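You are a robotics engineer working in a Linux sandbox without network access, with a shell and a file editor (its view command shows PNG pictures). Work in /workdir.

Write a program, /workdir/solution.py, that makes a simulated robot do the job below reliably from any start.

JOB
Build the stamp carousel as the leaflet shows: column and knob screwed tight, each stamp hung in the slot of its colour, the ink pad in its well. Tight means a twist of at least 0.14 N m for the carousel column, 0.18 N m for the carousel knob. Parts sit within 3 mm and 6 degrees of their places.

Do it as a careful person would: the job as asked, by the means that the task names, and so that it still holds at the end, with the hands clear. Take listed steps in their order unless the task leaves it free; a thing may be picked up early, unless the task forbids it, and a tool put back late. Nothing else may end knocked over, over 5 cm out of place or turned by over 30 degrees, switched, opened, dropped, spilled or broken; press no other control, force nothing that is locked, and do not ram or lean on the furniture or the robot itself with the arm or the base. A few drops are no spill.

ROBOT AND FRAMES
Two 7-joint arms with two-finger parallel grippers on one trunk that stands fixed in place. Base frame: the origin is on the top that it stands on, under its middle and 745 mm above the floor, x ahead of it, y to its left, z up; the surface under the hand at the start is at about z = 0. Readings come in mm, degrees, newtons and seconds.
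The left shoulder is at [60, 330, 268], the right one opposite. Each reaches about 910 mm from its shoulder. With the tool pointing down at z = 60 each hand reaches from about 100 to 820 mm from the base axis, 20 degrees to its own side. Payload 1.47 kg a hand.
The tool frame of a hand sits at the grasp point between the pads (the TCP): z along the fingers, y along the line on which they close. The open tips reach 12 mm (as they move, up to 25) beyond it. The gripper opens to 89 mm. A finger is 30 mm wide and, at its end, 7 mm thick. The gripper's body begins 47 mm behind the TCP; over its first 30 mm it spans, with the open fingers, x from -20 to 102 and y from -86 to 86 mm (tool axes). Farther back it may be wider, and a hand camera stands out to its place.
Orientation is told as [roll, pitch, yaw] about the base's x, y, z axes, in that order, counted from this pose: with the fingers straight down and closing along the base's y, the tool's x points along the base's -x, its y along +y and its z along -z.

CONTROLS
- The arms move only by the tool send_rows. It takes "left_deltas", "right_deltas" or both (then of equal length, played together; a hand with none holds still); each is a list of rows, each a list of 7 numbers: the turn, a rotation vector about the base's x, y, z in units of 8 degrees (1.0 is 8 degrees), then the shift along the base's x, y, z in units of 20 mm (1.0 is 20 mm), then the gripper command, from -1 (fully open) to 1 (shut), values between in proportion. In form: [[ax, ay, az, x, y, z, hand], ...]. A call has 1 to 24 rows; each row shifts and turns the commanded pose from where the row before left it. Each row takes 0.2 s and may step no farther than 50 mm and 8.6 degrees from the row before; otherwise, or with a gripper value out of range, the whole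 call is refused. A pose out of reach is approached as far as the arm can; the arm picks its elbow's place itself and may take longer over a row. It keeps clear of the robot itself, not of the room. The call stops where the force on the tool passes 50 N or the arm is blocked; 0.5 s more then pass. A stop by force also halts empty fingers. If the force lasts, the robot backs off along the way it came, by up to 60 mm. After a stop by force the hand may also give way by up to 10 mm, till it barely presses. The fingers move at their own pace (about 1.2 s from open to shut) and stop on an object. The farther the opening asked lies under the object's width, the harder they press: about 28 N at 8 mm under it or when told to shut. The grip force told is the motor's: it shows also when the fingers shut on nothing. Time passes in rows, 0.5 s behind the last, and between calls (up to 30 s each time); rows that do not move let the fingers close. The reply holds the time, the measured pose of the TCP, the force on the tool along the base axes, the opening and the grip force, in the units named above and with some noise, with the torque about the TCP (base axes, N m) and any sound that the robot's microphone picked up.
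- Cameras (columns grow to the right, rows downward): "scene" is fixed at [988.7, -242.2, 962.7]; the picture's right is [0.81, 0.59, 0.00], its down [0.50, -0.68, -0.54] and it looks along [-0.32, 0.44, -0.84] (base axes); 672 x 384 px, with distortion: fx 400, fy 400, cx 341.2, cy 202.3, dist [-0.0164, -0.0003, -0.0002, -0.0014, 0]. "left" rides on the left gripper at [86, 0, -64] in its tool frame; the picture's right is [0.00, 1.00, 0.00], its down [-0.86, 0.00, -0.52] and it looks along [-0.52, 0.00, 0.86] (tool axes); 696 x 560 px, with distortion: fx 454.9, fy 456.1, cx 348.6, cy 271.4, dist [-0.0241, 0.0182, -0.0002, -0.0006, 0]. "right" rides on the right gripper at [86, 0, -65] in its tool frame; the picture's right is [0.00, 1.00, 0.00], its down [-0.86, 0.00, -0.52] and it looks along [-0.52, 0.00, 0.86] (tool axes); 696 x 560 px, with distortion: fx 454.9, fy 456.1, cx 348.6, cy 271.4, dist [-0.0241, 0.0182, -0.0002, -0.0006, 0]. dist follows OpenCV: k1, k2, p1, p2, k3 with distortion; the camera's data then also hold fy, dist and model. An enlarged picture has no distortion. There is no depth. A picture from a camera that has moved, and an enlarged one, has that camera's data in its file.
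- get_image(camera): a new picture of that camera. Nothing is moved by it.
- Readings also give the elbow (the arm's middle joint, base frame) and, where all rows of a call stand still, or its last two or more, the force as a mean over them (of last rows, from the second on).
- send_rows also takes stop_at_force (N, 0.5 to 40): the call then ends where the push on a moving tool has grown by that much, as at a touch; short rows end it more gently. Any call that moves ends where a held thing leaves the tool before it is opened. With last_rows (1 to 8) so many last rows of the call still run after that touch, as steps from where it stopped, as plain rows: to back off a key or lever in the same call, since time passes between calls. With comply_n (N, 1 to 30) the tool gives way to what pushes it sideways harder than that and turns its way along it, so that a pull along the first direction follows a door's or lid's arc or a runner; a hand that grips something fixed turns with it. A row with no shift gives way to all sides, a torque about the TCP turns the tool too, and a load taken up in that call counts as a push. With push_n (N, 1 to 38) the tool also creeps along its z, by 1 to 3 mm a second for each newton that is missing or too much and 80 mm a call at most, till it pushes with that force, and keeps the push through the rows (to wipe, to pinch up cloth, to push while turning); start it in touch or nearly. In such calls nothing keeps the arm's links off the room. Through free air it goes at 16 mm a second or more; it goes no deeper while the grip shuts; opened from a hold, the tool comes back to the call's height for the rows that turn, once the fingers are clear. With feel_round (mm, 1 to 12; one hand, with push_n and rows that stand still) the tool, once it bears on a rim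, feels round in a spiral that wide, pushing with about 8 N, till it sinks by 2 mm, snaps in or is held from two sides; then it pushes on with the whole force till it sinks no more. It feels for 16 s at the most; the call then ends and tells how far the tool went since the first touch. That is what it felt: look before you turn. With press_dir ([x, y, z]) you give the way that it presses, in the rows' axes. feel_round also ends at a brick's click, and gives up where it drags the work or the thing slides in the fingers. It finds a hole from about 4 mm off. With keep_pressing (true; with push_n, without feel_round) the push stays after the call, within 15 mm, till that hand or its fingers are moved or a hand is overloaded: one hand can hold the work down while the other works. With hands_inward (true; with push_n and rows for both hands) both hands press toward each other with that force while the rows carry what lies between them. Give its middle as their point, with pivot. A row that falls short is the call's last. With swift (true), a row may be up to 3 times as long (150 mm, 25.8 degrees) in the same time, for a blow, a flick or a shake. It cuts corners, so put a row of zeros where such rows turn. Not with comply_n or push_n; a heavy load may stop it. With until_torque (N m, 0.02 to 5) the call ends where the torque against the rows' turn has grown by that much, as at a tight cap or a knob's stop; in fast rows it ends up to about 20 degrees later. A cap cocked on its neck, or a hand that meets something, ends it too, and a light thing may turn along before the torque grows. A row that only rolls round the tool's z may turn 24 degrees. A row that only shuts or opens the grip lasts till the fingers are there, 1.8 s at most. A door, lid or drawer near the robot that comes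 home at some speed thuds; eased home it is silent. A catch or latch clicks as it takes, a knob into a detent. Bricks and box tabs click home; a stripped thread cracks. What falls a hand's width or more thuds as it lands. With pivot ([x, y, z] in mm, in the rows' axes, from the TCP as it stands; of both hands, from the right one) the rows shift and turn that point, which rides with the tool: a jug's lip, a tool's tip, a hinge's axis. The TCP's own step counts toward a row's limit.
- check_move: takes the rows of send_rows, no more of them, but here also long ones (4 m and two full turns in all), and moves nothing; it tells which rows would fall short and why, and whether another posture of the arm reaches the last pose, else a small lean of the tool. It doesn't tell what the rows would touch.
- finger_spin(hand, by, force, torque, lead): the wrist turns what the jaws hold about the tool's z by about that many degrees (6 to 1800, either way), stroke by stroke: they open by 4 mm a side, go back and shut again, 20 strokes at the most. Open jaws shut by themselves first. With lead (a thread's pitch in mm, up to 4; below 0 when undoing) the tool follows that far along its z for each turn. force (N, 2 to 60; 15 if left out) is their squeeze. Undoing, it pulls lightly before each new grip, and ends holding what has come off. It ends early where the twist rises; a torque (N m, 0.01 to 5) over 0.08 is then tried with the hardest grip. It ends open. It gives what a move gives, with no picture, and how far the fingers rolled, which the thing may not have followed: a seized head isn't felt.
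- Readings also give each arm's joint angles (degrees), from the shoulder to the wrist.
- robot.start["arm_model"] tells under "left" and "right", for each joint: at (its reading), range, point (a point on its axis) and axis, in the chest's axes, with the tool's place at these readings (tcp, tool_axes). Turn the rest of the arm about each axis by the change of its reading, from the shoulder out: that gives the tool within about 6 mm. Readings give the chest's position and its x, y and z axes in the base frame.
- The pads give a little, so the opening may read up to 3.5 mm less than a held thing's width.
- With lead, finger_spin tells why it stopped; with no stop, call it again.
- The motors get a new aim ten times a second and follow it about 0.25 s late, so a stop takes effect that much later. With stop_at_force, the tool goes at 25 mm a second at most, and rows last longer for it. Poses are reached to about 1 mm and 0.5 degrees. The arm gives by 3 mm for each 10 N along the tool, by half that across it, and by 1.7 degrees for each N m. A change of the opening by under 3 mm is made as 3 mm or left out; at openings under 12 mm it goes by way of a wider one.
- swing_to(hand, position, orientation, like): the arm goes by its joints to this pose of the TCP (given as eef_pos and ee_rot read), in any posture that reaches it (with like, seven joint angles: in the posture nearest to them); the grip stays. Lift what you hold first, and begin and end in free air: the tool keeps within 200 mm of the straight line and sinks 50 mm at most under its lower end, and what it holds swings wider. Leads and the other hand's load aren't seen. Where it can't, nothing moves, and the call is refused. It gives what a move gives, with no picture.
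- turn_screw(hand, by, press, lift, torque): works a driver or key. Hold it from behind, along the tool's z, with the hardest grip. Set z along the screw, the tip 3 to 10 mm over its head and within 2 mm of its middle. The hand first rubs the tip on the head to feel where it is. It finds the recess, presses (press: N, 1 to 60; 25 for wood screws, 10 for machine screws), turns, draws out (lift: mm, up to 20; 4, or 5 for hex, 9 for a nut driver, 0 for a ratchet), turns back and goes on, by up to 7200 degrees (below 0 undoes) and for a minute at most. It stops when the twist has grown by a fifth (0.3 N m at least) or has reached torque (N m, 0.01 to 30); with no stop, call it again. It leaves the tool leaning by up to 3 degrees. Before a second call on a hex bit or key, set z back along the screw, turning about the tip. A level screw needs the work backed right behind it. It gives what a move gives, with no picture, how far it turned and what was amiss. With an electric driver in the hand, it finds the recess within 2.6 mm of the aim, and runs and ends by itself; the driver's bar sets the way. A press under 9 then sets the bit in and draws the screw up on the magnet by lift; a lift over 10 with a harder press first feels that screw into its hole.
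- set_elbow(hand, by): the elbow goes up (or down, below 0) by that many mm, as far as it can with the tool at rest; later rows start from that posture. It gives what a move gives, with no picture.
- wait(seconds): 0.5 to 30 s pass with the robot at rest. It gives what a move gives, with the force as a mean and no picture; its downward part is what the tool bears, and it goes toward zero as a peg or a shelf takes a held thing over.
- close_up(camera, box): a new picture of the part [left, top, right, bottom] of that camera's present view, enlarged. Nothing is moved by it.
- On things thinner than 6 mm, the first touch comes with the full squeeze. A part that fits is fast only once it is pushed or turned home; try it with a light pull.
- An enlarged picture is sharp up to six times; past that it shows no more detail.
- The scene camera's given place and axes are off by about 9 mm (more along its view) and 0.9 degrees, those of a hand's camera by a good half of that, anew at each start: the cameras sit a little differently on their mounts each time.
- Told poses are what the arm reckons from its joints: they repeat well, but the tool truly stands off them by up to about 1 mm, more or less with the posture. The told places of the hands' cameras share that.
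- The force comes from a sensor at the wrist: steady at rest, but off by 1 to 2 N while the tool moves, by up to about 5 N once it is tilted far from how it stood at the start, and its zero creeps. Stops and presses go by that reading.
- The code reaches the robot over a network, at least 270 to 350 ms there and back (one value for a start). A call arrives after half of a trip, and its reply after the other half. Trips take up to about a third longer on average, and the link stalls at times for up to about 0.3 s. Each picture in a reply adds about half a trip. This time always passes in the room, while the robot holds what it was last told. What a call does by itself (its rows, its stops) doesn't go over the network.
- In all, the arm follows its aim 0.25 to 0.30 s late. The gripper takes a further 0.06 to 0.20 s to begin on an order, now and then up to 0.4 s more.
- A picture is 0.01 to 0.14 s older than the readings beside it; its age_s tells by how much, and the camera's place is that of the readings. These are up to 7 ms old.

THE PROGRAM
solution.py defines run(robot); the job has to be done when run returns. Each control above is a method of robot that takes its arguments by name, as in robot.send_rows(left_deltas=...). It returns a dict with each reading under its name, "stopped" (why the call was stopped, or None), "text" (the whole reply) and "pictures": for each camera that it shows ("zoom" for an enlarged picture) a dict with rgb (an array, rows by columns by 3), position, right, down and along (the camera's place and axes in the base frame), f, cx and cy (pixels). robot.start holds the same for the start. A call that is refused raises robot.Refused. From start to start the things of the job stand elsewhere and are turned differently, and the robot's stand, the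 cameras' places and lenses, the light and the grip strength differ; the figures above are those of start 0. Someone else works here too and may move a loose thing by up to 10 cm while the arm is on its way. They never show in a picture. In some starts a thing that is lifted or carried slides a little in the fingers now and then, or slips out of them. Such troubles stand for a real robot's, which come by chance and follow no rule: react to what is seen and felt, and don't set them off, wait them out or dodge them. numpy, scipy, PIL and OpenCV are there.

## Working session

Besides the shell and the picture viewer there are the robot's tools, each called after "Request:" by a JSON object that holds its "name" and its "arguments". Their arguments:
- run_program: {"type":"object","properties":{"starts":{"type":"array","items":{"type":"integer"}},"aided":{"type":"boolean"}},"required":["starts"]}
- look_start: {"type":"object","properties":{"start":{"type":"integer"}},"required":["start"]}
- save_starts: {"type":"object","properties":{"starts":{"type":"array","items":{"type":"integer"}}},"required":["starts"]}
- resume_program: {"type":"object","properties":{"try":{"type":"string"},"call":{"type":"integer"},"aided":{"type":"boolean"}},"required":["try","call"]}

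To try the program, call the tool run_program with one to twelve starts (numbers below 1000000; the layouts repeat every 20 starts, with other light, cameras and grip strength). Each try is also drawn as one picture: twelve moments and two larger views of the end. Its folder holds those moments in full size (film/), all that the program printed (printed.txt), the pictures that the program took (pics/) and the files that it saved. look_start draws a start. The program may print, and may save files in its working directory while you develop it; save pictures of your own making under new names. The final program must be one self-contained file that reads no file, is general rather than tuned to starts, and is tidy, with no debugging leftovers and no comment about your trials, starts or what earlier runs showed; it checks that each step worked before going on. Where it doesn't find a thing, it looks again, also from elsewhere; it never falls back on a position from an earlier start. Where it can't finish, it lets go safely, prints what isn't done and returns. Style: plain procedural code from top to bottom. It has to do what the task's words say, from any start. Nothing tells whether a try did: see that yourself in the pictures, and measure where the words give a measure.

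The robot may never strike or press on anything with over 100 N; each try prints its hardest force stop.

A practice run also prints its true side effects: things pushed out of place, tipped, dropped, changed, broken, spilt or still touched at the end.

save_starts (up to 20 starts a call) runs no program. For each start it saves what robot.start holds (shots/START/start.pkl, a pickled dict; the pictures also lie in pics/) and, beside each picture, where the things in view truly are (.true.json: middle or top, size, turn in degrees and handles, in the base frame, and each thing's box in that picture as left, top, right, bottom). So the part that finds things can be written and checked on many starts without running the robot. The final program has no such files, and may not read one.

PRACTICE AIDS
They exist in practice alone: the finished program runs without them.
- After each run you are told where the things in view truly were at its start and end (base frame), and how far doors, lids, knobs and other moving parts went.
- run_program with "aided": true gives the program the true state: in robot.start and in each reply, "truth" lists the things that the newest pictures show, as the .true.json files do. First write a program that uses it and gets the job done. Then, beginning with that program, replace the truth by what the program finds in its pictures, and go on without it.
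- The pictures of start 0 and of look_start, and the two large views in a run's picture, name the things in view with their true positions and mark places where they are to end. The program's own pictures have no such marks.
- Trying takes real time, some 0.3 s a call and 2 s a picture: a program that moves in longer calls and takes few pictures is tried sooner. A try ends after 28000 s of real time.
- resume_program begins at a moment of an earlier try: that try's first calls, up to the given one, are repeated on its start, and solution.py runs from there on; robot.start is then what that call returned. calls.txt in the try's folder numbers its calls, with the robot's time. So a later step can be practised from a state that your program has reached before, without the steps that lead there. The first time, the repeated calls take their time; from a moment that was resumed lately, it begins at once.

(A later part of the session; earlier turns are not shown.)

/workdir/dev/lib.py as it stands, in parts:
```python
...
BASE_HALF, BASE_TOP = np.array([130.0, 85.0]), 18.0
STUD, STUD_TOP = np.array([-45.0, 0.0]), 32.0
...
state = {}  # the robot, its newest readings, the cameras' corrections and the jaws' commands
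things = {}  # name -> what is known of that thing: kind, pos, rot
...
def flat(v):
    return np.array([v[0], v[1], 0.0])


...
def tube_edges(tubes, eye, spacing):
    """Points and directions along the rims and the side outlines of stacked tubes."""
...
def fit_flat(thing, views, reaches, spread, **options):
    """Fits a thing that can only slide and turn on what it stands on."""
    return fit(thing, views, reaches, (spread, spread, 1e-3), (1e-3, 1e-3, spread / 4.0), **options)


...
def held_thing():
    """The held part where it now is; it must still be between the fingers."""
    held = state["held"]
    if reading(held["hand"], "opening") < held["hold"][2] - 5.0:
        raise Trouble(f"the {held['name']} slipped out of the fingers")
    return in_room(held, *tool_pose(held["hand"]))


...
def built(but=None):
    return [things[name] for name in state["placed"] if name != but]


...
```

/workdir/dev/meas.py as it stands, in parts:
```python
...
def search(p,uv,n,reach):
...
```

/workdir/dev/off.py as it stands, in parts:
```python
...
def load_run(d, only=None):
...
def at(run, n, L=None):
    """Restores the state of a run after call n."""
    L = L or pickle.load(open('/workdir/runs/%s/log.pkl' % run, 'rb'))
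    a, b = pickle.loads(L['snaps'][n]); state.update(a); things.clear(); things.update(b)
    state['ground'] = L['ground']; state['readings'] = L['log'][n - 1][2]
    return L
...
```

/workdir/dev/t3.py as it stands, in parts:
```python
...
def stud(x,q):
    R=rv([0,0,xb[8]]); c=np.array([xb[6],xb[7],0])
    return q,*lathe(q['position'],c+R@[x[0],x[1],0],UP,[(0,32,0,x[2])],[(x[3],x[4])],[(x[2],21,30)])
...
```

View /workdir/v/d.png

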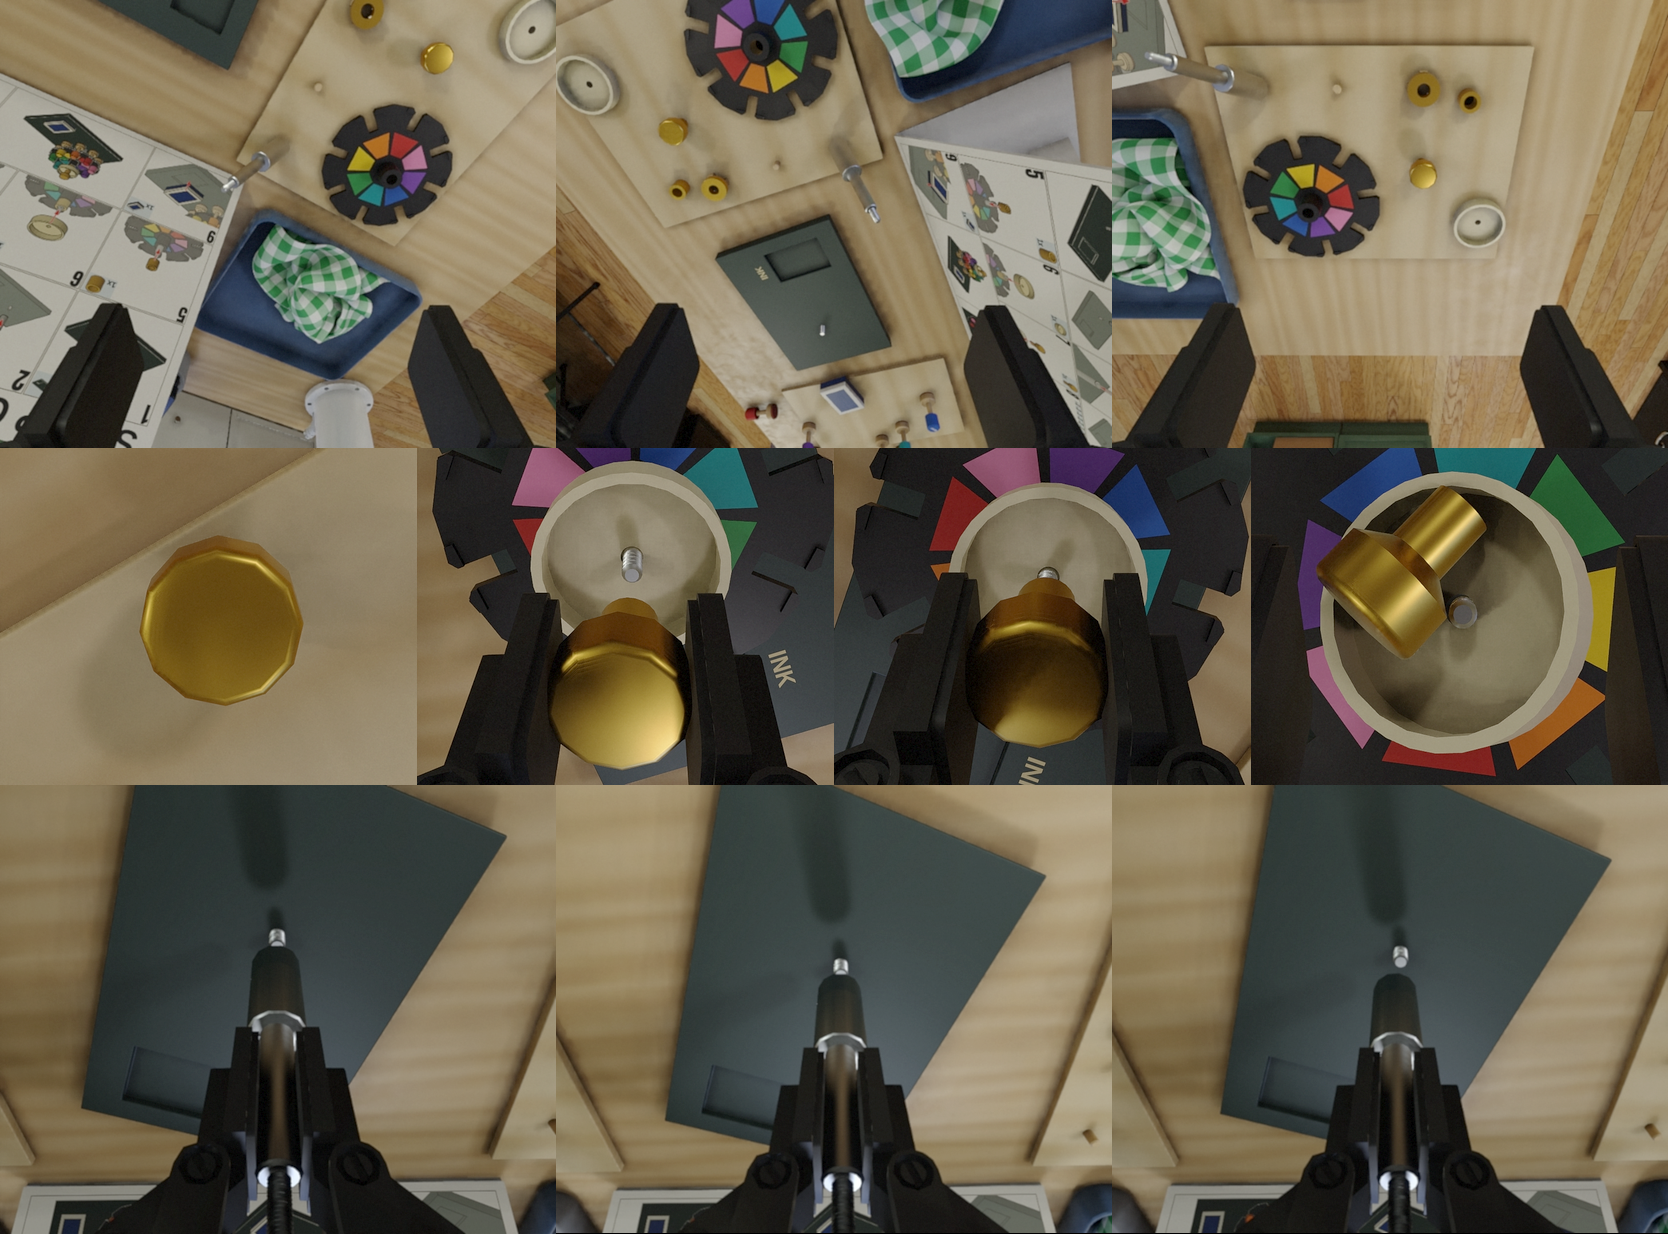

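```bash
cd /workdir
cd dev && cat > t71.py <<'E'
from off import *
import time,re
orig=lib.polygon_edges
def variant(stud,facing):
    def pe(corners,height,spacing,eye=None):
        p,d=orig(corners,height,spacing,eye)
        if np.ptp(corners[:,0])>250:
            if facing is not None:
                a,b=orig(corners[::-1],facing,spacing,eye); p,d=np.vstack([p,a]),np.vstack([d,b])
            if stud:
                a,b=tube_edges([(BASE_TOP,stud[1],0,stud[0])],eye-flat(STUD),spacing/4); k=(a[:,2]>BASE_TOP+.1)|((a[:,:2]@(eye[:2]-STUD))>0)
                p,d=np.vstack([p,a[k]+flat(STUD)]),np.vstack([d,b[k]])
        return p,d
    return pe
VAR={'now':variant(None,None),'stud':variant((3.8,31.5),None),'face0':variant(None,0.0),'face2':variant(None,2.0),'both':variant((3.8,31.5),1.0)}
R={k:[] for k in VAR}
for d in sorted(glob.glob('/workdir/runs/04[347]_start*')):
    run=os.path.basename(d); txt=open(d+'/out.txt').read()
    ns=[int(m[1]) for m in re.finditer(r'^(\d+) \S+ base <',txt,re.M)]
    if not ns: continue
    n0=int(re.search(r'^(\d+) \S+ calibrated right',txt,re.M)[1])
    L,V,T=load_run(d,only=ns); V={v['n']:v for v in V}; at(run,n0,L); true=things['base']
    for n in ns:
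        at(run,n-1,L); state['readings']=L['log'][n-1][2]; bl=[held_thing(),*built()]
        for k,f in VAR.items():
            lib.polygon_edges=f
            for start in (things['base'],):
                b,m=fit_flat(true,[V[n]],(4,2,1),4.0,blockers=bl); b,m=fit_flat(b,[V[n]],(4,2,1),4.0,blockers=bl)
                R[k].append((np.linalg.norm(b['pos']-true['pos']),m,state['held']['name'],run[-3:],n))
for k,v in R.items():
    for name in ('column','pad','other'):
        w=[x for x in v if x[2]==name or name=='other' and x[2] not in ('column','pad')]
        print(k,name,len(w),np.percentile([x[0] for x in w],[50,90,100]).round(1),'match',np.percentile([x[1] for x in w],[0,50]).round(2),[(x[3],x[4],round(float(x[0]),1)) for x in sorted(w)[-3:]])
E
time python3 t71.py
```

```text
now column 39 [0.4 0.8 3.8] match [0.66 0.93] [('905', 45, 1.1), ('803', 46, 1.1), ('918', 45, 3.8)]
now pad 27 [0.6 0.9 1.8] match [0.73 0.89] [('913', 566, 1.0), ('909', 531, 1.3), ('807', 449, 1.8)]
now other 25 [0.5 1.1 1.6] match [0.57 0.93] [('914', 182, 1.3), ('800', 239, 1.3), ('911', 227, 1.6)]
stud column 39 [0.4 0.7 0.8] match [0.61 0.87] [('816', 44, 0.7), ('907', 44, 0.8), ('916', 44, 0.8)]
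stud pad 27 [0.6 0.9 1.8] match [0.73 0.89] [('913', 566, 1.0), ('909', 531, 1.3), ('807', 449, 1.8)]
stud other 25 [0.5 1.1 1.6] match [0.57 0.93] [('914', 182, 1.3), ('800', 239, 1.3), ('911', 227, 1.6)]
face0 column 39 [0.4 0.7 0.8] match [0.66 0.93] [('816', 44, 0.7), ('907', 44, 0.8), ('916', 44, 0.8)]
face0 pad 27 [1.3 1.6 2.5] match [0.69 0.76] [('903', 564, 1.7), ('912', 498, 1.8), ('807', 449, 2.5)]
face0 other 25 [0.5 1.1 1.6] match [0.57 0.93] [('914', 182, 1.3), ('800', 239, 1.3), ('911', 227, 1.6)]
face2 column 39 [0.4 0.7 0.8] match [0.66 0.93] [('816', 44, 0.7), ('907', 44, 0.8), ('916', 44, 0.8)]
face2 pad 27 [0.7 1.  1.9] match [0.81 0.94] [('913', 566, 1.0), ('909', 531, 1.2), ('807', 449, 1.9)]
face2 other 25 [0.5 1.1 1.6] match [0.57 0.93] [('914', 182, 1.3), ('800', 239, 1.3), ('911', 227, 1.6)]
both column 39 [0.4 0.7 0.8] match [0.67 0.88] [('816', 44, 0.7), ('907', 44, 0.8), ('916', 44, 0.8)]
both pad 27 [1.  1.3 2.2] match [0.72 0.8 ] [('912', 498, 1.3), ('909', 531, 1.4), ('807', 449, 2.2)]
both other 25 [0.5 1.1 1.6] match [0.57 0.93] [('914', 182, 1.3), ('800', 239, 1.3), ('911', 227, 1.6)]
real	0m24.865s
user	0m23.073s
sys	0m0.733s
```

```bash
cd /workdir && wc -l dev/p?.py && cat build.sh
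```

```text
  301 dev/p1.py
  251 dev/p2.py
  353 dev/p3.py
  145 dev/p4.py
  407 dev/p5.py
  448 dev/p6.py
  135 dev/p9.py
 2040 total
#!/bin/bash
cd /workdir
if [ "$1" = final ]; then cat dev/p[1-9].py | grep -v '#DBG' > solution.py
else cat dev/p[1-9].py $1 dev/wrap.py > solution.py; fi
cat dev/p[1-9].py dev/wrap.py > dev/lib.py
python3 -c "import ast;ast.parse(open('/workdir/solution.py').read())"
```

```bash
cd /workdir && cat dev/p1.py dev/p2.py
```

```text
"""Builds the stamp carousel as its leaflet shows.

The left hand assembles; the right hand passes it the parts that lie beyond its reach.
Every part is found by matching a model of its shape to the hand cameras' pictures, is
measured again in the fingers, and is checked in its place before the next step begins.
Lengths are in mm, angles in degrees, and poses in the robot's base frame.
"""
import functools

import cv2
import numpy as np
from scipy.spatial.transform import Rotation

# ---------------------------------------------------------------- the parts

# Round parts as stacked tubes (from height, to height, inner radius, outer radius).
TUBES = {
    "column": [(0, 49.6, 0, 10.8), (49.6, 102.6, 0, 5.8), (102.6, 118.6, 0, 2.8)],
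    "ring": [(0, 8, 6.3, 15)],
    "wheel": [(6, 28, 6.3, 12)],
    "sleeve": [(0, 16, 6.3, 10)],
    "dish": [(0, 14, 25.8, 28.9), (0, 4, 3.35, 25.8)],
    "knob": [(0, 20, 3, 6.6), (20, 31.2, 0, 13.7)],
    "stamp": [(0, 3, 0, 13), (3, 13.3, 0, 13.9), (13.3, 38, 0, 4.5), (38, 58.6, 0, 11)],
}
COLOURS = ["yellow", "green", "teal", "blue", "purple", "pink", "red", "orange"]  # round the wheel
BASE_HALF, BASE_TOP = np.array([130.0, 85.0]), 18.0
STUD, STUD_TOP = np.array([-45.0, 0.0]), 32.0
WELL, WELL_HALF = np.array([85.0, -20.0]), np.array([26.1, 39.1])
PAD_HALF, TIN_HALF, LABEL_HALF = np.array([25.5, 38.5]), np.array([25.0, 38.0]), np.array([18.0, 30.0])
LID_RIM, PAD_TOP = 13.5, 20.0
WHEEL_RADIUS, PLATE_TOP, HANG_RADIUS = 75.0, 6.0, 58.0
BOARD_TOP = 8.0
LEAFLET_HALF, LEAFLET_DEPTH, LEAFLET_TOP = 210.0, 193.0, (-150.0, 260.0)  # it stands as a wedge

# ---------------------------------------------------------------- the robot

UP = np.array([0.0, 0.0, 1.0])
TOOL_DOWN = np.diag([-1.0, 1.0, -1.0])
FULL_OPENING = 89.0
SHOULDER = {"left": np.array([60.0, 330.0, 268.0]), "right": np.array([60.0, -330.0, 268.0])}
ROLL_SIGN = {"left": 1.0, "right": -1.0}
UPPER_ARM, FOREARM, WRIST_OFFSET, WRIST_TO_TCP = 297.7, 351.2, 76.0, 246.5

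state = {}  # the robot, its newest readings, the cameras' corrections and the jaws' commands
things = {}  # name -> what is known of that thing: kind, pos, rot


class Trouble(Exception):
    """A step did not go as meant; it is looked at again and repeated."""


# ---------------------------------------------------------------- geometry

def unit(v):
    return v / (np.linalg.norm(v, axis=-1, keepdims=True) + 1e-12)


def flat(v):
    return np.array([v[0], v[1], 0.0])


def turn(vector):
    return cv2.Rodrigues(np.radians(np.array(vector, float)))[0]


def turn_vector(rot):
    return Rotation.from_matrix(rot).as_rotvec(degrees=True)


def heading(angle):
    return np.array([np.cos(np.radians(angle)), np.sin(np.radians(angle)), 0.0])


def bearing(v):
    return np.degrees(np.arctan2(v[1], v[0]))


def wrap(angle):
    return (angle + 180.0) % 360.0 - 180.0


def angle_between(a, b):
    return np.degrees(np.arctan2(np.linalg.norm(np.cross(a, b)), a @ b))


def swing(a, b):
    """The rotation vector of the shortest turn from direction a to direction b."""
    axis = np.cross(a, b)
    if np.linalg.norm(axis) < 1e-9:
        axis = np.cross(a, [0.6, 0.8, 0.0])
    return unit(axis) * angle_between(a, b)


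def tool_rot(yaw, lean=(0.0, 0.0, 0.0)):
    return turn(lean) @ turn(UP * yaw) @ TOOL_DOWN


def yaw_and_lean(rot):
    lean = swing(-UP, rot[:, 2])
    return bearing((turn(lean).T @ rot @ TOOL_DOWN)[:, 0]), lean


def new_thing(name, pos, rot):
    return {"name": name, "kind": name.split()[-1], "pos": np.array(pos, float), "rot": np.array(rot, float)}


def on_axis(thing, height):
    return thing["pos"] + thing["rot"][:, 2] * height


def moved(thing, by=(0.0, 0.0, 0.0), turned=(0.0, 0.0, 0.0), about=0.0):
    return dict(thing, pos=about + turn(turned) @ (thing["pos"] - about) + by, rot=turn(turned) @ thing["rot"])


def relative(thing, pos, rot):
    """The thing as seen from a frame, such as the tool's."""
    return dict(thing, pos=rot.T @ (thing["pos"] - pos), rot=rot.T @ thing["rot"])


def in_room(thing, pos, rot):
    return dict(thing, pos=pos + rot @ thing["pos"], rot=rot @ thing["rot"])


def tilt_of(thing):
    return angle_between(thing["rot"][:, 2], UP)


def tip_length(opening):
    """How far the fingertips stand beyond the TCP at this opening."""
    return 25.0 - 13.0 * (max(opening - 15.0, 0.0) / 74.0) ** 2.5


def rectangle(middle, half):
    return middle + half * np.array([[-1, -1], [1, -1], [1, 1], [-1, 1]])


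def prism(corners, low, high):
    return np.array([[x, y, z] for z in (low, high) for x, y in corners], float)


@functools.cache
def pieces(kind):
    """The corners of the convex pieces that make up a thing, in its own frame."""
    circle = np.array([heading(angle)[:2] for angle in range(0, 360, 15)])
    if kind == "base":
        return [prism(rectangle(0, BASE_HALF), 0, BASE_TOP), prism(STUD + 4 * circle, BASE_TOP, STUD_TOP)]
    if kind == "pad":
        return [prism(rectangle(0, PAD_HALF), 0, PAD_TOP)]
    if kind == "leaflet":
        profile = np.vstack([np.linspace(corner, LEAFLET_TOP, 30) for corner in ((0, 0), (-LEAFLET_DEPTH, 0))])
        return [np.array([[x, y, z] for x, z in profile for y in np.linspace(-LEAFLET_HALF, LEAFLET_HALF, 36)])]
    plate = [prism(WHEEL_RADIUS * circle, 0, PLATE_TOP)] if kind == "wheel" else []
    return plate + [prism(outer * circle, low, high) for low, high, _, outer in TUBES[kind]]


def corners_of(thing):
    return thing["pos"] + np.vstack(pieces(thing["kind"])) @ thing["rot"].T


def middle_of(thing):
    corners = corners_of(thing)
    return (corners.min(0) + corners.max(0)) / 2


def lowest(thing):
    return corners_of(thing)[:, 2].min()


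def hand_boxes(opening):
    """The hand as boxes in the tool frame, fingers first: their middles and half sizes."""
    tip, face = tip_length(opening), opening / 2
    finger = [(-15.5, 15.5, face, face + 7, tip - 9, tip), (-15.5, 15.5, face, face + 14, -49, tip - 9),
              (-13, 13, face, face + 30, -60, tip - 40), (-8, 8, face, face + 51, -85, tip - 55)]
    bounds = finger + [(x0, x1, -y1, -y0, z0, z1) for x0, x1, y0, y1, z0, z1 in finger]
    bounds += [(-22, 28, -52, 52, -80, -47), (-57, 40, -53, 53, -180, -80),
               (20, 109, -15, 15, -130, -66), (-48, 48, -48, 48, -292, -180)]
    bounds = np.array(bounds, float).reshape(-1, 3, 2)
    return bounds.mean(2), np.ptp(bounds, axis=2) / 2


def posture(hand, pos, rot):
    """Estimates the arm's posture at this pose, elbow up; None if it is out of reach."""
    along = rot[:, 2]
    out = unit(flat(pos - SHOULDER[hand]))
    for _ in range(5):
        out = unit(out - (out @ along) * along)
        wrist = pos - WRIST_TO_TCP * along - WRIST_OFFSET * out
        line = wrist - SHOULDER[hand]
        span = np.clip(np.linalg.norm(line), 150.0, UPPER_ARM + FOREARM - 0.1)
        rise = np.arcsin(unit(line)[2]) + np.arccos(
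            (UPPER_ARM ** 2 + span ** 2 - FOREARM ** 2) / (2 * UPPER_ARM * span))
        ahead = unit(flat(line))
        elbow = SHOULDER[hand] + UPPER_ARM * (np.cos(rise) * ahead + np.sin(rise) * UP)
        out = forearm = turn(np.cross(UP, ahead) * 12.75) @ unit(wrist - elbow)
    if span > UPPER_ARM + FOREARM - 14.0:
        return None
    return {"elbow": elbow, "wrist": wrist, "bearing": bearing(ahead),
            "stoop": 79.8 - np.degrees(rise), "bend": angle_between(forearm, along),
            "roll": np.degrees(np.arctan2(forearm @ rot[:, 1], forearm @ rot[:, 0]))}


# ---------------------------------------------------------------- moving

def order(name, **arguments):
    try:
        reply = getattr(state["robot"], name)(**arguments)
    except state["robot"].Refused as refusal:
        raise Trouble(f"the robot refused: {refusal}") from None
    if "left_eef_pos" in reply:
        state["readings"] = reply
    return reply


def reading(hand, name):
    return np.array(state["readings"][f"{hand}_{name}"], float)[()]


def tool_pose(hand):
    rot = Rotation.from_euler("xyz", reading(hand, "ee_rot"), degrees=True).as_matrix()
    return reading(hand, "eef_pos"), rot @ TOOL_DOWN


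def send(hand, steps, **options):
    """Plays (turn, shift) steps, and returns the last reply; a stop ends them."""
    grip = float(np.clip(1.0 - 2.0 * state["jaws"][hand] / FULL_OPENING, -1.0, 1.0))
    rows = [[*(np.array(t) / 8.0).tolist(), *(np.array(s) / 20.0).tolist(), grip] for t, s in steps]
    for first in range(0, len(rows), 24):
        reply = order("send_rows", **{f"{hand}_deltas": rows[first:first + 24]}, **options)
        if reply["stopped"]:
            break
    return reply


def stand_still(hand, rows, **options):
    return send(hand, [(np.zeros(3), np.zeros(3))] * rows, **options)


def shift(hand, vector, step=20.0, **options):
    count = max(1, int(np.ceil(np.linalg.norm(vector) / step)))
    return send(hand, [(np.zeros(3), np.array(vector) / count)] * count, **options)


def follow(hand, poses):
    """Takes the tool through these poses, one a row."""
    track = [tool_pose(hand), *poses]
    reply = send(hand, [(turn_vector(rot @ last_rot.T), pos - last)
                        for (last, last_rot), (pos, rot) in zip(track, track[1:])])
    (here, here_rot), (pos, rot) = tool_pose(hand), poses[-1]
    if len(poses) > 6: note("  at", hand, pos, yaw_and_lean(rot), "err", here - pos, "j", reading(hand, "joint angles"), "est", [(posture(hand, pos, rot) or {}).get(k) for k in ("stoop", "bend", "roll")])  #DBG
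    if reply["stopped"]:
        raise Trouble(reply["stopped"])
    if np.linalg.norm(here - pos) > 6.0 or np.linalg.norm(turn_vector(here_rot @ rot.T)) > 3.0:
        raise Trouble(f"the {hand} arm fell short")


def move(hand, pos, rot, step=20.0):
    """Goes straight to a pose nearby."""
    start, start_rot = tool_pose(hand)
    sweep = turn_vector(rot @ start_rot.T)
    count = 1 + int(max(np.linalg.norm(pos - start) / step, np.linalg.norm(sweep) / 6.0))
    follow(hand, [(start + share * (pos - start), turn(share * sweep) @ start_rot)
                  for share in np.linspace(0, 1, count + 1)[1:]])


def turn_about(hand, point, angle):
    """Turns the tool about the plumb line through a point."""
    pos, rot = tool_pose(hand)
    turns = [turn(UP * part) for part in np.linspace(0, angle, 2 + int(abs(angle) / 4.0))[1:]]
    follow(hand, [(point + part @ (pos - point), part @ rot) for part in turns] + 2 * [
        (point + turns[-1] @ (pos - point), turns[-1] @ rot)])


def feel_along(hand, vector, force=4.0, step=2.5, enough=0.0):
    """Moves by a vector until the tool touches something; returns how far it stopped short.

    A touch counts if it comes twice at the same place, or no more than enough before the end.
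    """
    goal, way, left = tool_pose(hand)[0] + vector, unit(vector), np.linalg.norm(vector)
    for attempt in range(5):
        stopped = shift(hand, way * left, step, stop_at_force=force)["stopped"]
        before, left = left, (goal - tool_pose(hand)[0]) @ way
        if not stopped:
            return 0.0
        if left < max(enough, 0.5) or (attempt and before - left < 1.5):
            break
    return max(left, 0.1)


def set_jaws(hand, opening):
    """Asks for this opening, and returns the one that the fingers came to."""
    state["jaws"][hand] = opening
    stand_still(hand, 1)
    return reading(hand, "opening")


def raise_elbow(hand):
    """A high elbow keeps the upper arm off the leaflet and the wrist within its range."""
    arm = posture(hand, *tool_pose(hand))
    if not arm or reading(hand, "elbow")[2] < arm["elbow"][2] - 7.0:
        order("set_elbow", hand=hand, by=120)


# ---------------------------------------------------------------- pictures

CAMERA_ON_TOOL = np.array([86.0, 0.0, -64.0])
WOOD = np.array([150.0, 120.0, 80.0])  # pictures are balanced so that the table shows this colour
GRADES = 32.0  # to spare memory they are kept as whole numbers, with this many steps to a grey level


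def make_view(hand, picture):
    """A picture without distortion, with what is needed to project into it."""
    lens = np.array([[picture["f"], 0.0, picture["cx"]],
                     [0.0, picture.get("fy", picture["f"]), picture["cy"]], [0.0, 0.0, 1.0]])
    rgb = picture["rgb"].astype(np.float32)
    if picture.get("dist") is not None:
        maps = cv2.initUndistortRectifyMap(lens, np.array(picture["dist"], float), None, lens,
                                           rgb.shape[1::-1], cv2.CV_32FC1)
        rgb = cv2.remap(rgb, *maps, cv2.INTER_LINEAR, borderMode=cv2.BORDER_REPLICATE)
        state["lens"] = lens, rgb.shape[1::-1]
    if hand not in state["gain"]:
        state["gain"][hand] = white_balance(rgb)
    return {"hand": hand, "rgb": (rgb * state["gain"][hand] * GRADES + 0.5).astype(np.uint16), "lens": lens,
            "place": np.array(picture["position"], float),
            "axes": np.array([picture["right"], picture["down"], picture["along"]], float),
            "tool": tool_pose(hand), "opening": reading(hand, "opening")}


def white_balance(rgb):
    """The gains that give the wood, which fills most of the picture, its usual colour."""
    pixels = cv2.blur(rgb[:rgb.shape[0] * 3 // 5], (5, 5))[::4, ::4].reshape(-1, 3) + 1.0
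    pixels = pixels[pixels.sum(1) > np.percentile(pixels.sum(1), 55)]
    return (WOOD / np.median(pixels, axis=0)).astype(np.float32)


def camera_of(view):
    """The camera's place and axes, corrected for how it sits on its mount."""
    mount = state["mount"][view["hand"]]
    return view["place"] + mount[:3] @ view["axes"], turn(mount[3:]).T @ view["axes"]


def project(view, points):
    place, axes = camera_of(view)
    seen = (points - place) @ axes.T @ view["lens"].T
    return seen[..., :2] / np.maximum(seen[..., 2:], 1.0)


def sight_line(view, pixel):
    place, axes = camera_of(view)
    return place, unit(np.linalg.solve(view["lens"], [*pixel, 1.0]) @ axes)


def point_at_height(view, pixel, height):
    place, direction = sight_line(view, pixel)
    return place + direction * (height - place[2]) / min(direction[2], -0.05)


def pixel_size(view, point):
    place, axes = camera_of(view)
    return max((point - place) @ axes[2], 20.0) / view["lens"][0, 0]


def in_picture(view, pixels, margin=3.0):
    return ((pixels >= margin) & (pixels < np.array(view["rgb"].shape[1::-1]) - 1 - margin)).all(-1)


def look(hand, point=None, half=None):
    """Takes a picture with the hand's camera, enlarged round a point if one is given."""
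    if point is not None:
        pos, rot = tool_pose(hand)
        lens, size = state["lens"]
        now = {"hand": hand, "lens": lens, "place": pos + rot @ CAMERA_ON_TOOL,
               "axes": np.array([[0, 1, 0], [-0.8556, 0, -0.5176], [-0.5176, 0, 0.8556]]) @ rot.T}
        radius = np.clip(half / pixel_size(now, point), 47.0, None)
        if radius < 0.45 * size[1]:
            middle = np.clip(project(now, point), radius, np.array(size) - radius)
            box = [int(v) for v in (*(middle - radius), *(middle + radius))]
            return make_view(hand, order("close_up", camera=hand, box=box)["pictures"]["zoom"])
    return make_view(hand, order("get_image", camera=hand)["pictures"][hand])


# ---------------------------------------------------------------- the parts' edges

def polygon_edges(corners, height, spacing, eye=None):
    """Points and directions along a level polygon; with an eye, only on its sides that face away."""
    points, directions = [np.zeros((0, 3))], [np.zeros((0, 3))]
    for a, b in zip(corners, np.roll(corners, -1, axis=0)):
        side = flat(b - a)
        if eye is None or np.cross(side, flat(eye[:2] - a))[2] > 0:
            count = max(2, int(np.linalg.norm(side) / spacing))
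            points.append([*a, height] + np.linspace(0, 1, count + 2)[1:-1, None] * side)
            directions.append(np.tile(unit(side), (count, 1)))
    return np.vstack(points), np.vstack(directions)


def tube_edges(tubes, eye, spacing):
    """Points and directions along the rims and the side outlines of stacked tubes."""
    points, directions = [], []
    rims = {(z, r) for low, high, inner, outer in tubes for z in (low, high) for r in (inner, outer)}
    for height, radius in sorted(rims):
        if radius > 0:
            angles = np.linspace(0, 2 * np.pi, max(16, int(6.3 * radius / spacing)), endpoint=False)
            x, y = np.cos(angles), np.sin(angles)
            points.append(np.array([radius * x, radius * y, np.full(len(x), height)]).T)
            directions.append(np.array([-y, x, 0 * x]).T)
    steep = np.hypot(*eye[:2]) / np.linalg.norm(eye)
    for low, high, _, radius in tubes:
        heights = np.linspace(low, high, max(2, int(steep * (high - low) / spacing)) + 2)[1:-1]
        spread = np.degrees(np.arccos(min(radius / (np.hypot(*eye[:2]) + 1e-6), 1.0)))
        for side in (-spread, spread):
            points.append(radius * heading(bearing(eye) + side) + heights[:, None] * UP)
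            directions.append(np.tile(UP, (len(heights), 1)))
    return np.vstack(points), np.vstack(directions)


def wheel_patch(slot):
    corners = np.array([[19.8, -6.7], [44.4, -15.3], [44.4, 15.3], [19.8, 6.7]])
    return corners @ turn(UP * 45.0 * slot)[:2, :2].T


def hidden_by(thing, points, eye):
    """Which points a part hides from the eye."""
    start = (points - thing["pos"]) @ thing["rot"]
    ray = unit(eye - points) @ thing["rot"]
    hidden = np.zeros(len(points), bool)
    reach = np.r_[np.arange(0.5, 6.0, 0.7), np.arange(6.0, 60.0, 2.0), np.arange(60.0, 170.0, 4.0)]
    x, y, height = start.T[..., None] + ray.T[..., None] * reach
    radius = np.sqrt(x * x + y * y)
    if thing["kind"] == "pad":
        return ((np.abs(x) < TIN_HALF[0]) & (np.abs(y) < TIN_HALF[1])
                & (height > 1.0) & (height < PAD_TOP - 1.0)).any(1)
    plate = [(0, PLATE_TOP, 6.3, WHEEL_RADIUS)] if thing["kind"] == "wheel" else []
    for low, high, inner, outer in TUBES.get(thing["kind"], []) + plate:
        hidden |= ((height > low + 0.03) & (height < high - 0.03)
                   & (radius >= inner * 1.003) & (radius < outer - 0.03)).any(1)
    return hidden


def hidden_by_fingers(view, points):
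    pos, rot = view["tool"]
    ends = (points - pos) @ rot
    rays = CAMERA_ON_TOOL - ends
    shares = np.clip((np.linspace(-16.5, 16.5, 8) - ends[:, :1]) / np.maximum(rays[:, :1], 1.0), 0.0, 1.0)
    samples = ends[:, None] + rays[:, None] * shares[..., None]
    return ((np.abs(samples[..., 0]) < 17.0) & (samples[..., 2] < tip_length(view["opening"]) + 1.5)
            & (np.abs(np.abs(samples[..., 1]) - view["opening"] / 2 - 20.0) < 20.0)).any(1)


def visible_edges(thing, view, spacing, blockers=()):
    """Points on the thing's edges that the view should show, and their directions, in its frame."""
    place = camera_of(view)[0]
    eye = (place - thing["pos"]) @ thing["rot"]
    if thing["kind"] == "base":
        edges = [polygon_edges(rectangle(0, BASE_HALF), BASE_TOP, 4 * spacing, eye),
                 polygon_edges(rectangle(WELL, WELL_HALF), BASE_TOP, 4 * spacing)]
    elif thing["kind"] == "pad":
        edges = [polygon_edges(rectangle(0, LABEL_HALF), PAD_TOP, 2 * spacing),
                 polygon_edges(rectangle(0, PAD_HALF), PAD_TOP - 1.0, 2 * spacing, eye if eye[2] > PAD_TOP else None),
                 polygon_edges(rectangle(0, PAD_HALF), LID_RIM, 3 * spacing),
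                 polygon_edges(rectangle(0, TIN_HALF), 1.0, 3 * spacing)]
        if 45.0 < tilt_of(thing) < 135.0:
            edges += [(np.linspace([*corner, 2.0], [*corner, PAD_TOP - 2.0], 6), np.tile(UP, (6, 1)))
                      for corner in rectangle(0, TIN_HALF)]
    elif thing["kind"] == "leaflet":
        corner, slope = np.array([0.0, LEAFLET_HALF, 0.0]), np.insert(LEAFLET_TOP, 1, 0.0)
        edges = [(np.linspace(start, start + side, 40), np.tile(unit(side), (40, 1)))
                 for start, side in ((-corner, 2 * corner), (-corner, slope), (corner, slope))]
    else:
        edges = [tube_edges(TUBES[thing["kind"]], eye, spacing)]
    if thing["kind"] == "wheel":
        edges += [polygon_edges(wheel_patch(slot), PLATE_TOP, 3 * spacing) for slot in range(8)]
    own_points, directions = (np.vstack(part) for part in zip(*edges))
    points = thing["pos"] + own_points @ thing["rot"].T
    hidden = hidden_by_fingers(view, points) | ~in_picture(view, project(view, points))
    for blocker in (thing, *blockers):
        hidden |= hidden_by(blocker, points, place)
    return own_points[~hidden], directions[~hidden]


def edge_normals(view, points, directions):
    pixels = project(view, points)
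    along = unit(project(view, points + 0.1 * directions) - pixels)
    return pixels, along[:, ::-1] * [-1.0, 1.0]


# ---------------------------------------------------------------- fitting a model to pictures

def nearest_edges(view, pixels, normals, reach):
    """How far along its normal each pixel has an edge (pixels), and how clear that is (0 to 1)."""
    step = 0.5 if reach <= 5 else 1.0 if reach <= 14 else 2.0
    if step not in view:
        view[step] = cv2.GaussianBlur(view["rgb"], (0, 0), 0.4 + step)
    offsets = step * np.arange(-int(reach / step) - 3, int(reach / step) + 4)
    profile = 0.0
    for side in (-3 * step, 0.0, 3 * step):
        grid = (pixels + side * normals[:, ::-1] * [1, -1])[:, None] + offsets[:, None] * normals[:, None]
        profile = profile + cv2.remap(view[step], grid.astype(np.float32), None, cv2.INTER_LINEAR,
                                      borderMode=cv2.BORDER_REPLICATE) / (3.0 * GRADES)
    slope = np.linalg.norm(profile[:, 4:] - profile[:, :-4], axis=2)
    slope /= 0.5 + profile[:, 2:-2].mean(2) / 200.0
    offsets = offsets[2:-2]
    left, middle, right = slope[:, :-2], slope[:, 1:-1], slope[:, 2:]
    merit = np.sqrt(middle) * ((middle >= left) & (middle > right))
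    best = np.argmax(merit * np.exp(-(offsets[1:-1] / reach) ** 2), axis=1)
    a, b, c, merit = (v[np.arange(len(best)), best] for v in (left, middle, right, merit))
    fine = np.clip(0.5 * (a - c) / np.minimum(a - 2 * b + c, -1e-6), -0.5, 0.5)
    return offsets[1:-1][best] + fine * step, np.clip((merit ** 2 - 4.0) / 12.0, 0.0, 1.0)


def edge_pulls(thing, view, edges, reach):
    """For each edge point: how the poses of thing and camera move it, its miss, weight and match."""
    size = pixel_size(view, thing["pos"])
    levers, directions = (part @ thing["rot"].T for part in edges)
    pixels, normals = edge_normals(view, thing["pos"] + levers, directions)
    span = max(reach / size, 1.5)
    miss, clear = nearest_edges(view, pixels, normals, span)
    place, axes = camera_of(view)
    seen = (thing["pos"] + levers - place) @ axes.T
    pull = np.column_stack([normals, -(normals * seen[:, :2]).sum(1) / seen[:, 2]]) * view["lens"][0, 0] / seen[:, 2:]
    return (np.hstack([pull @ axes, np.radians(np.cross(levers, pull @ axes))]),
            -np.hstack([pull, np.radians(np.cross(seen, pull))]), miss,
            clear / (1.0 + (miss / (0.4 * span)) ** 2) / (1.0 + 0.3 * span) ** 2,
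            (clear > 0.2) & (np.abs(miss) < max(1.0, 0.5 / size)))


def fit(thing, views, reaches, pos_spread, rot_spread, frame=np.eye(3), blockers=(), calibrate=None):
    """Moves the model onto the edges in the views; returns it with the share of edges that match.

    The edges are sought ever nearer (reaches, mm). The spreads tell how far the thing may lie
    from the given pose, along the axes of frame. With calibrate, that hand's camera is fitted too.
    """
    first = thing
    prior = np.r_[np.ones(3) * pos_spread, np.ones(3) * rot_spread, 6.0, 6.0, 12.0, 0.7, 0.7, 0.7] ** -2
    for reach in reaches:
        outlines = [(view, visible_edges(thing, view, 1.3, blockers)) for view in views]
        outlines = [(view, edges) for view, edges in outlines if len(edges[0]) >= 5]
        if not outlines:
            return thing, 0.0
        for _ in range(4):
            by_thing, by_camera, misses, weights, matched = map(np.concatenate, zip(
                *(edge_pulls(thing, view, edges, reach) for view, edges in outlines)))
            rows = np.hstack([by_thing[:, :3] @ frame, by_thing[:, 3:] @ frame, by_camera * bool(calibrate)])
            away = np.concatenate([(thing["pos"] - first["pos"]) @ frame,
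                                   turn_vector(thing["rot"] @ first["rot"].T) @ frame,
                                   state["mount"].get(calibrate, np.zeros(6))])
            change = np.linalg.solve(rows.T * weights @ rows + np.diag(prior), rows.T * weights @ misses - prior * away)
            thing = moved(thing, frame @ change[:3], frame @ change[3:6], about=thing["pos"])
            if calibrate:
                state["mount"][calibrate] = state["mount"][calibrate] + change[6:]
            if np.abs(change).max() < 0.05 * reach:
                break
    return thing, float(matched.mean())
```

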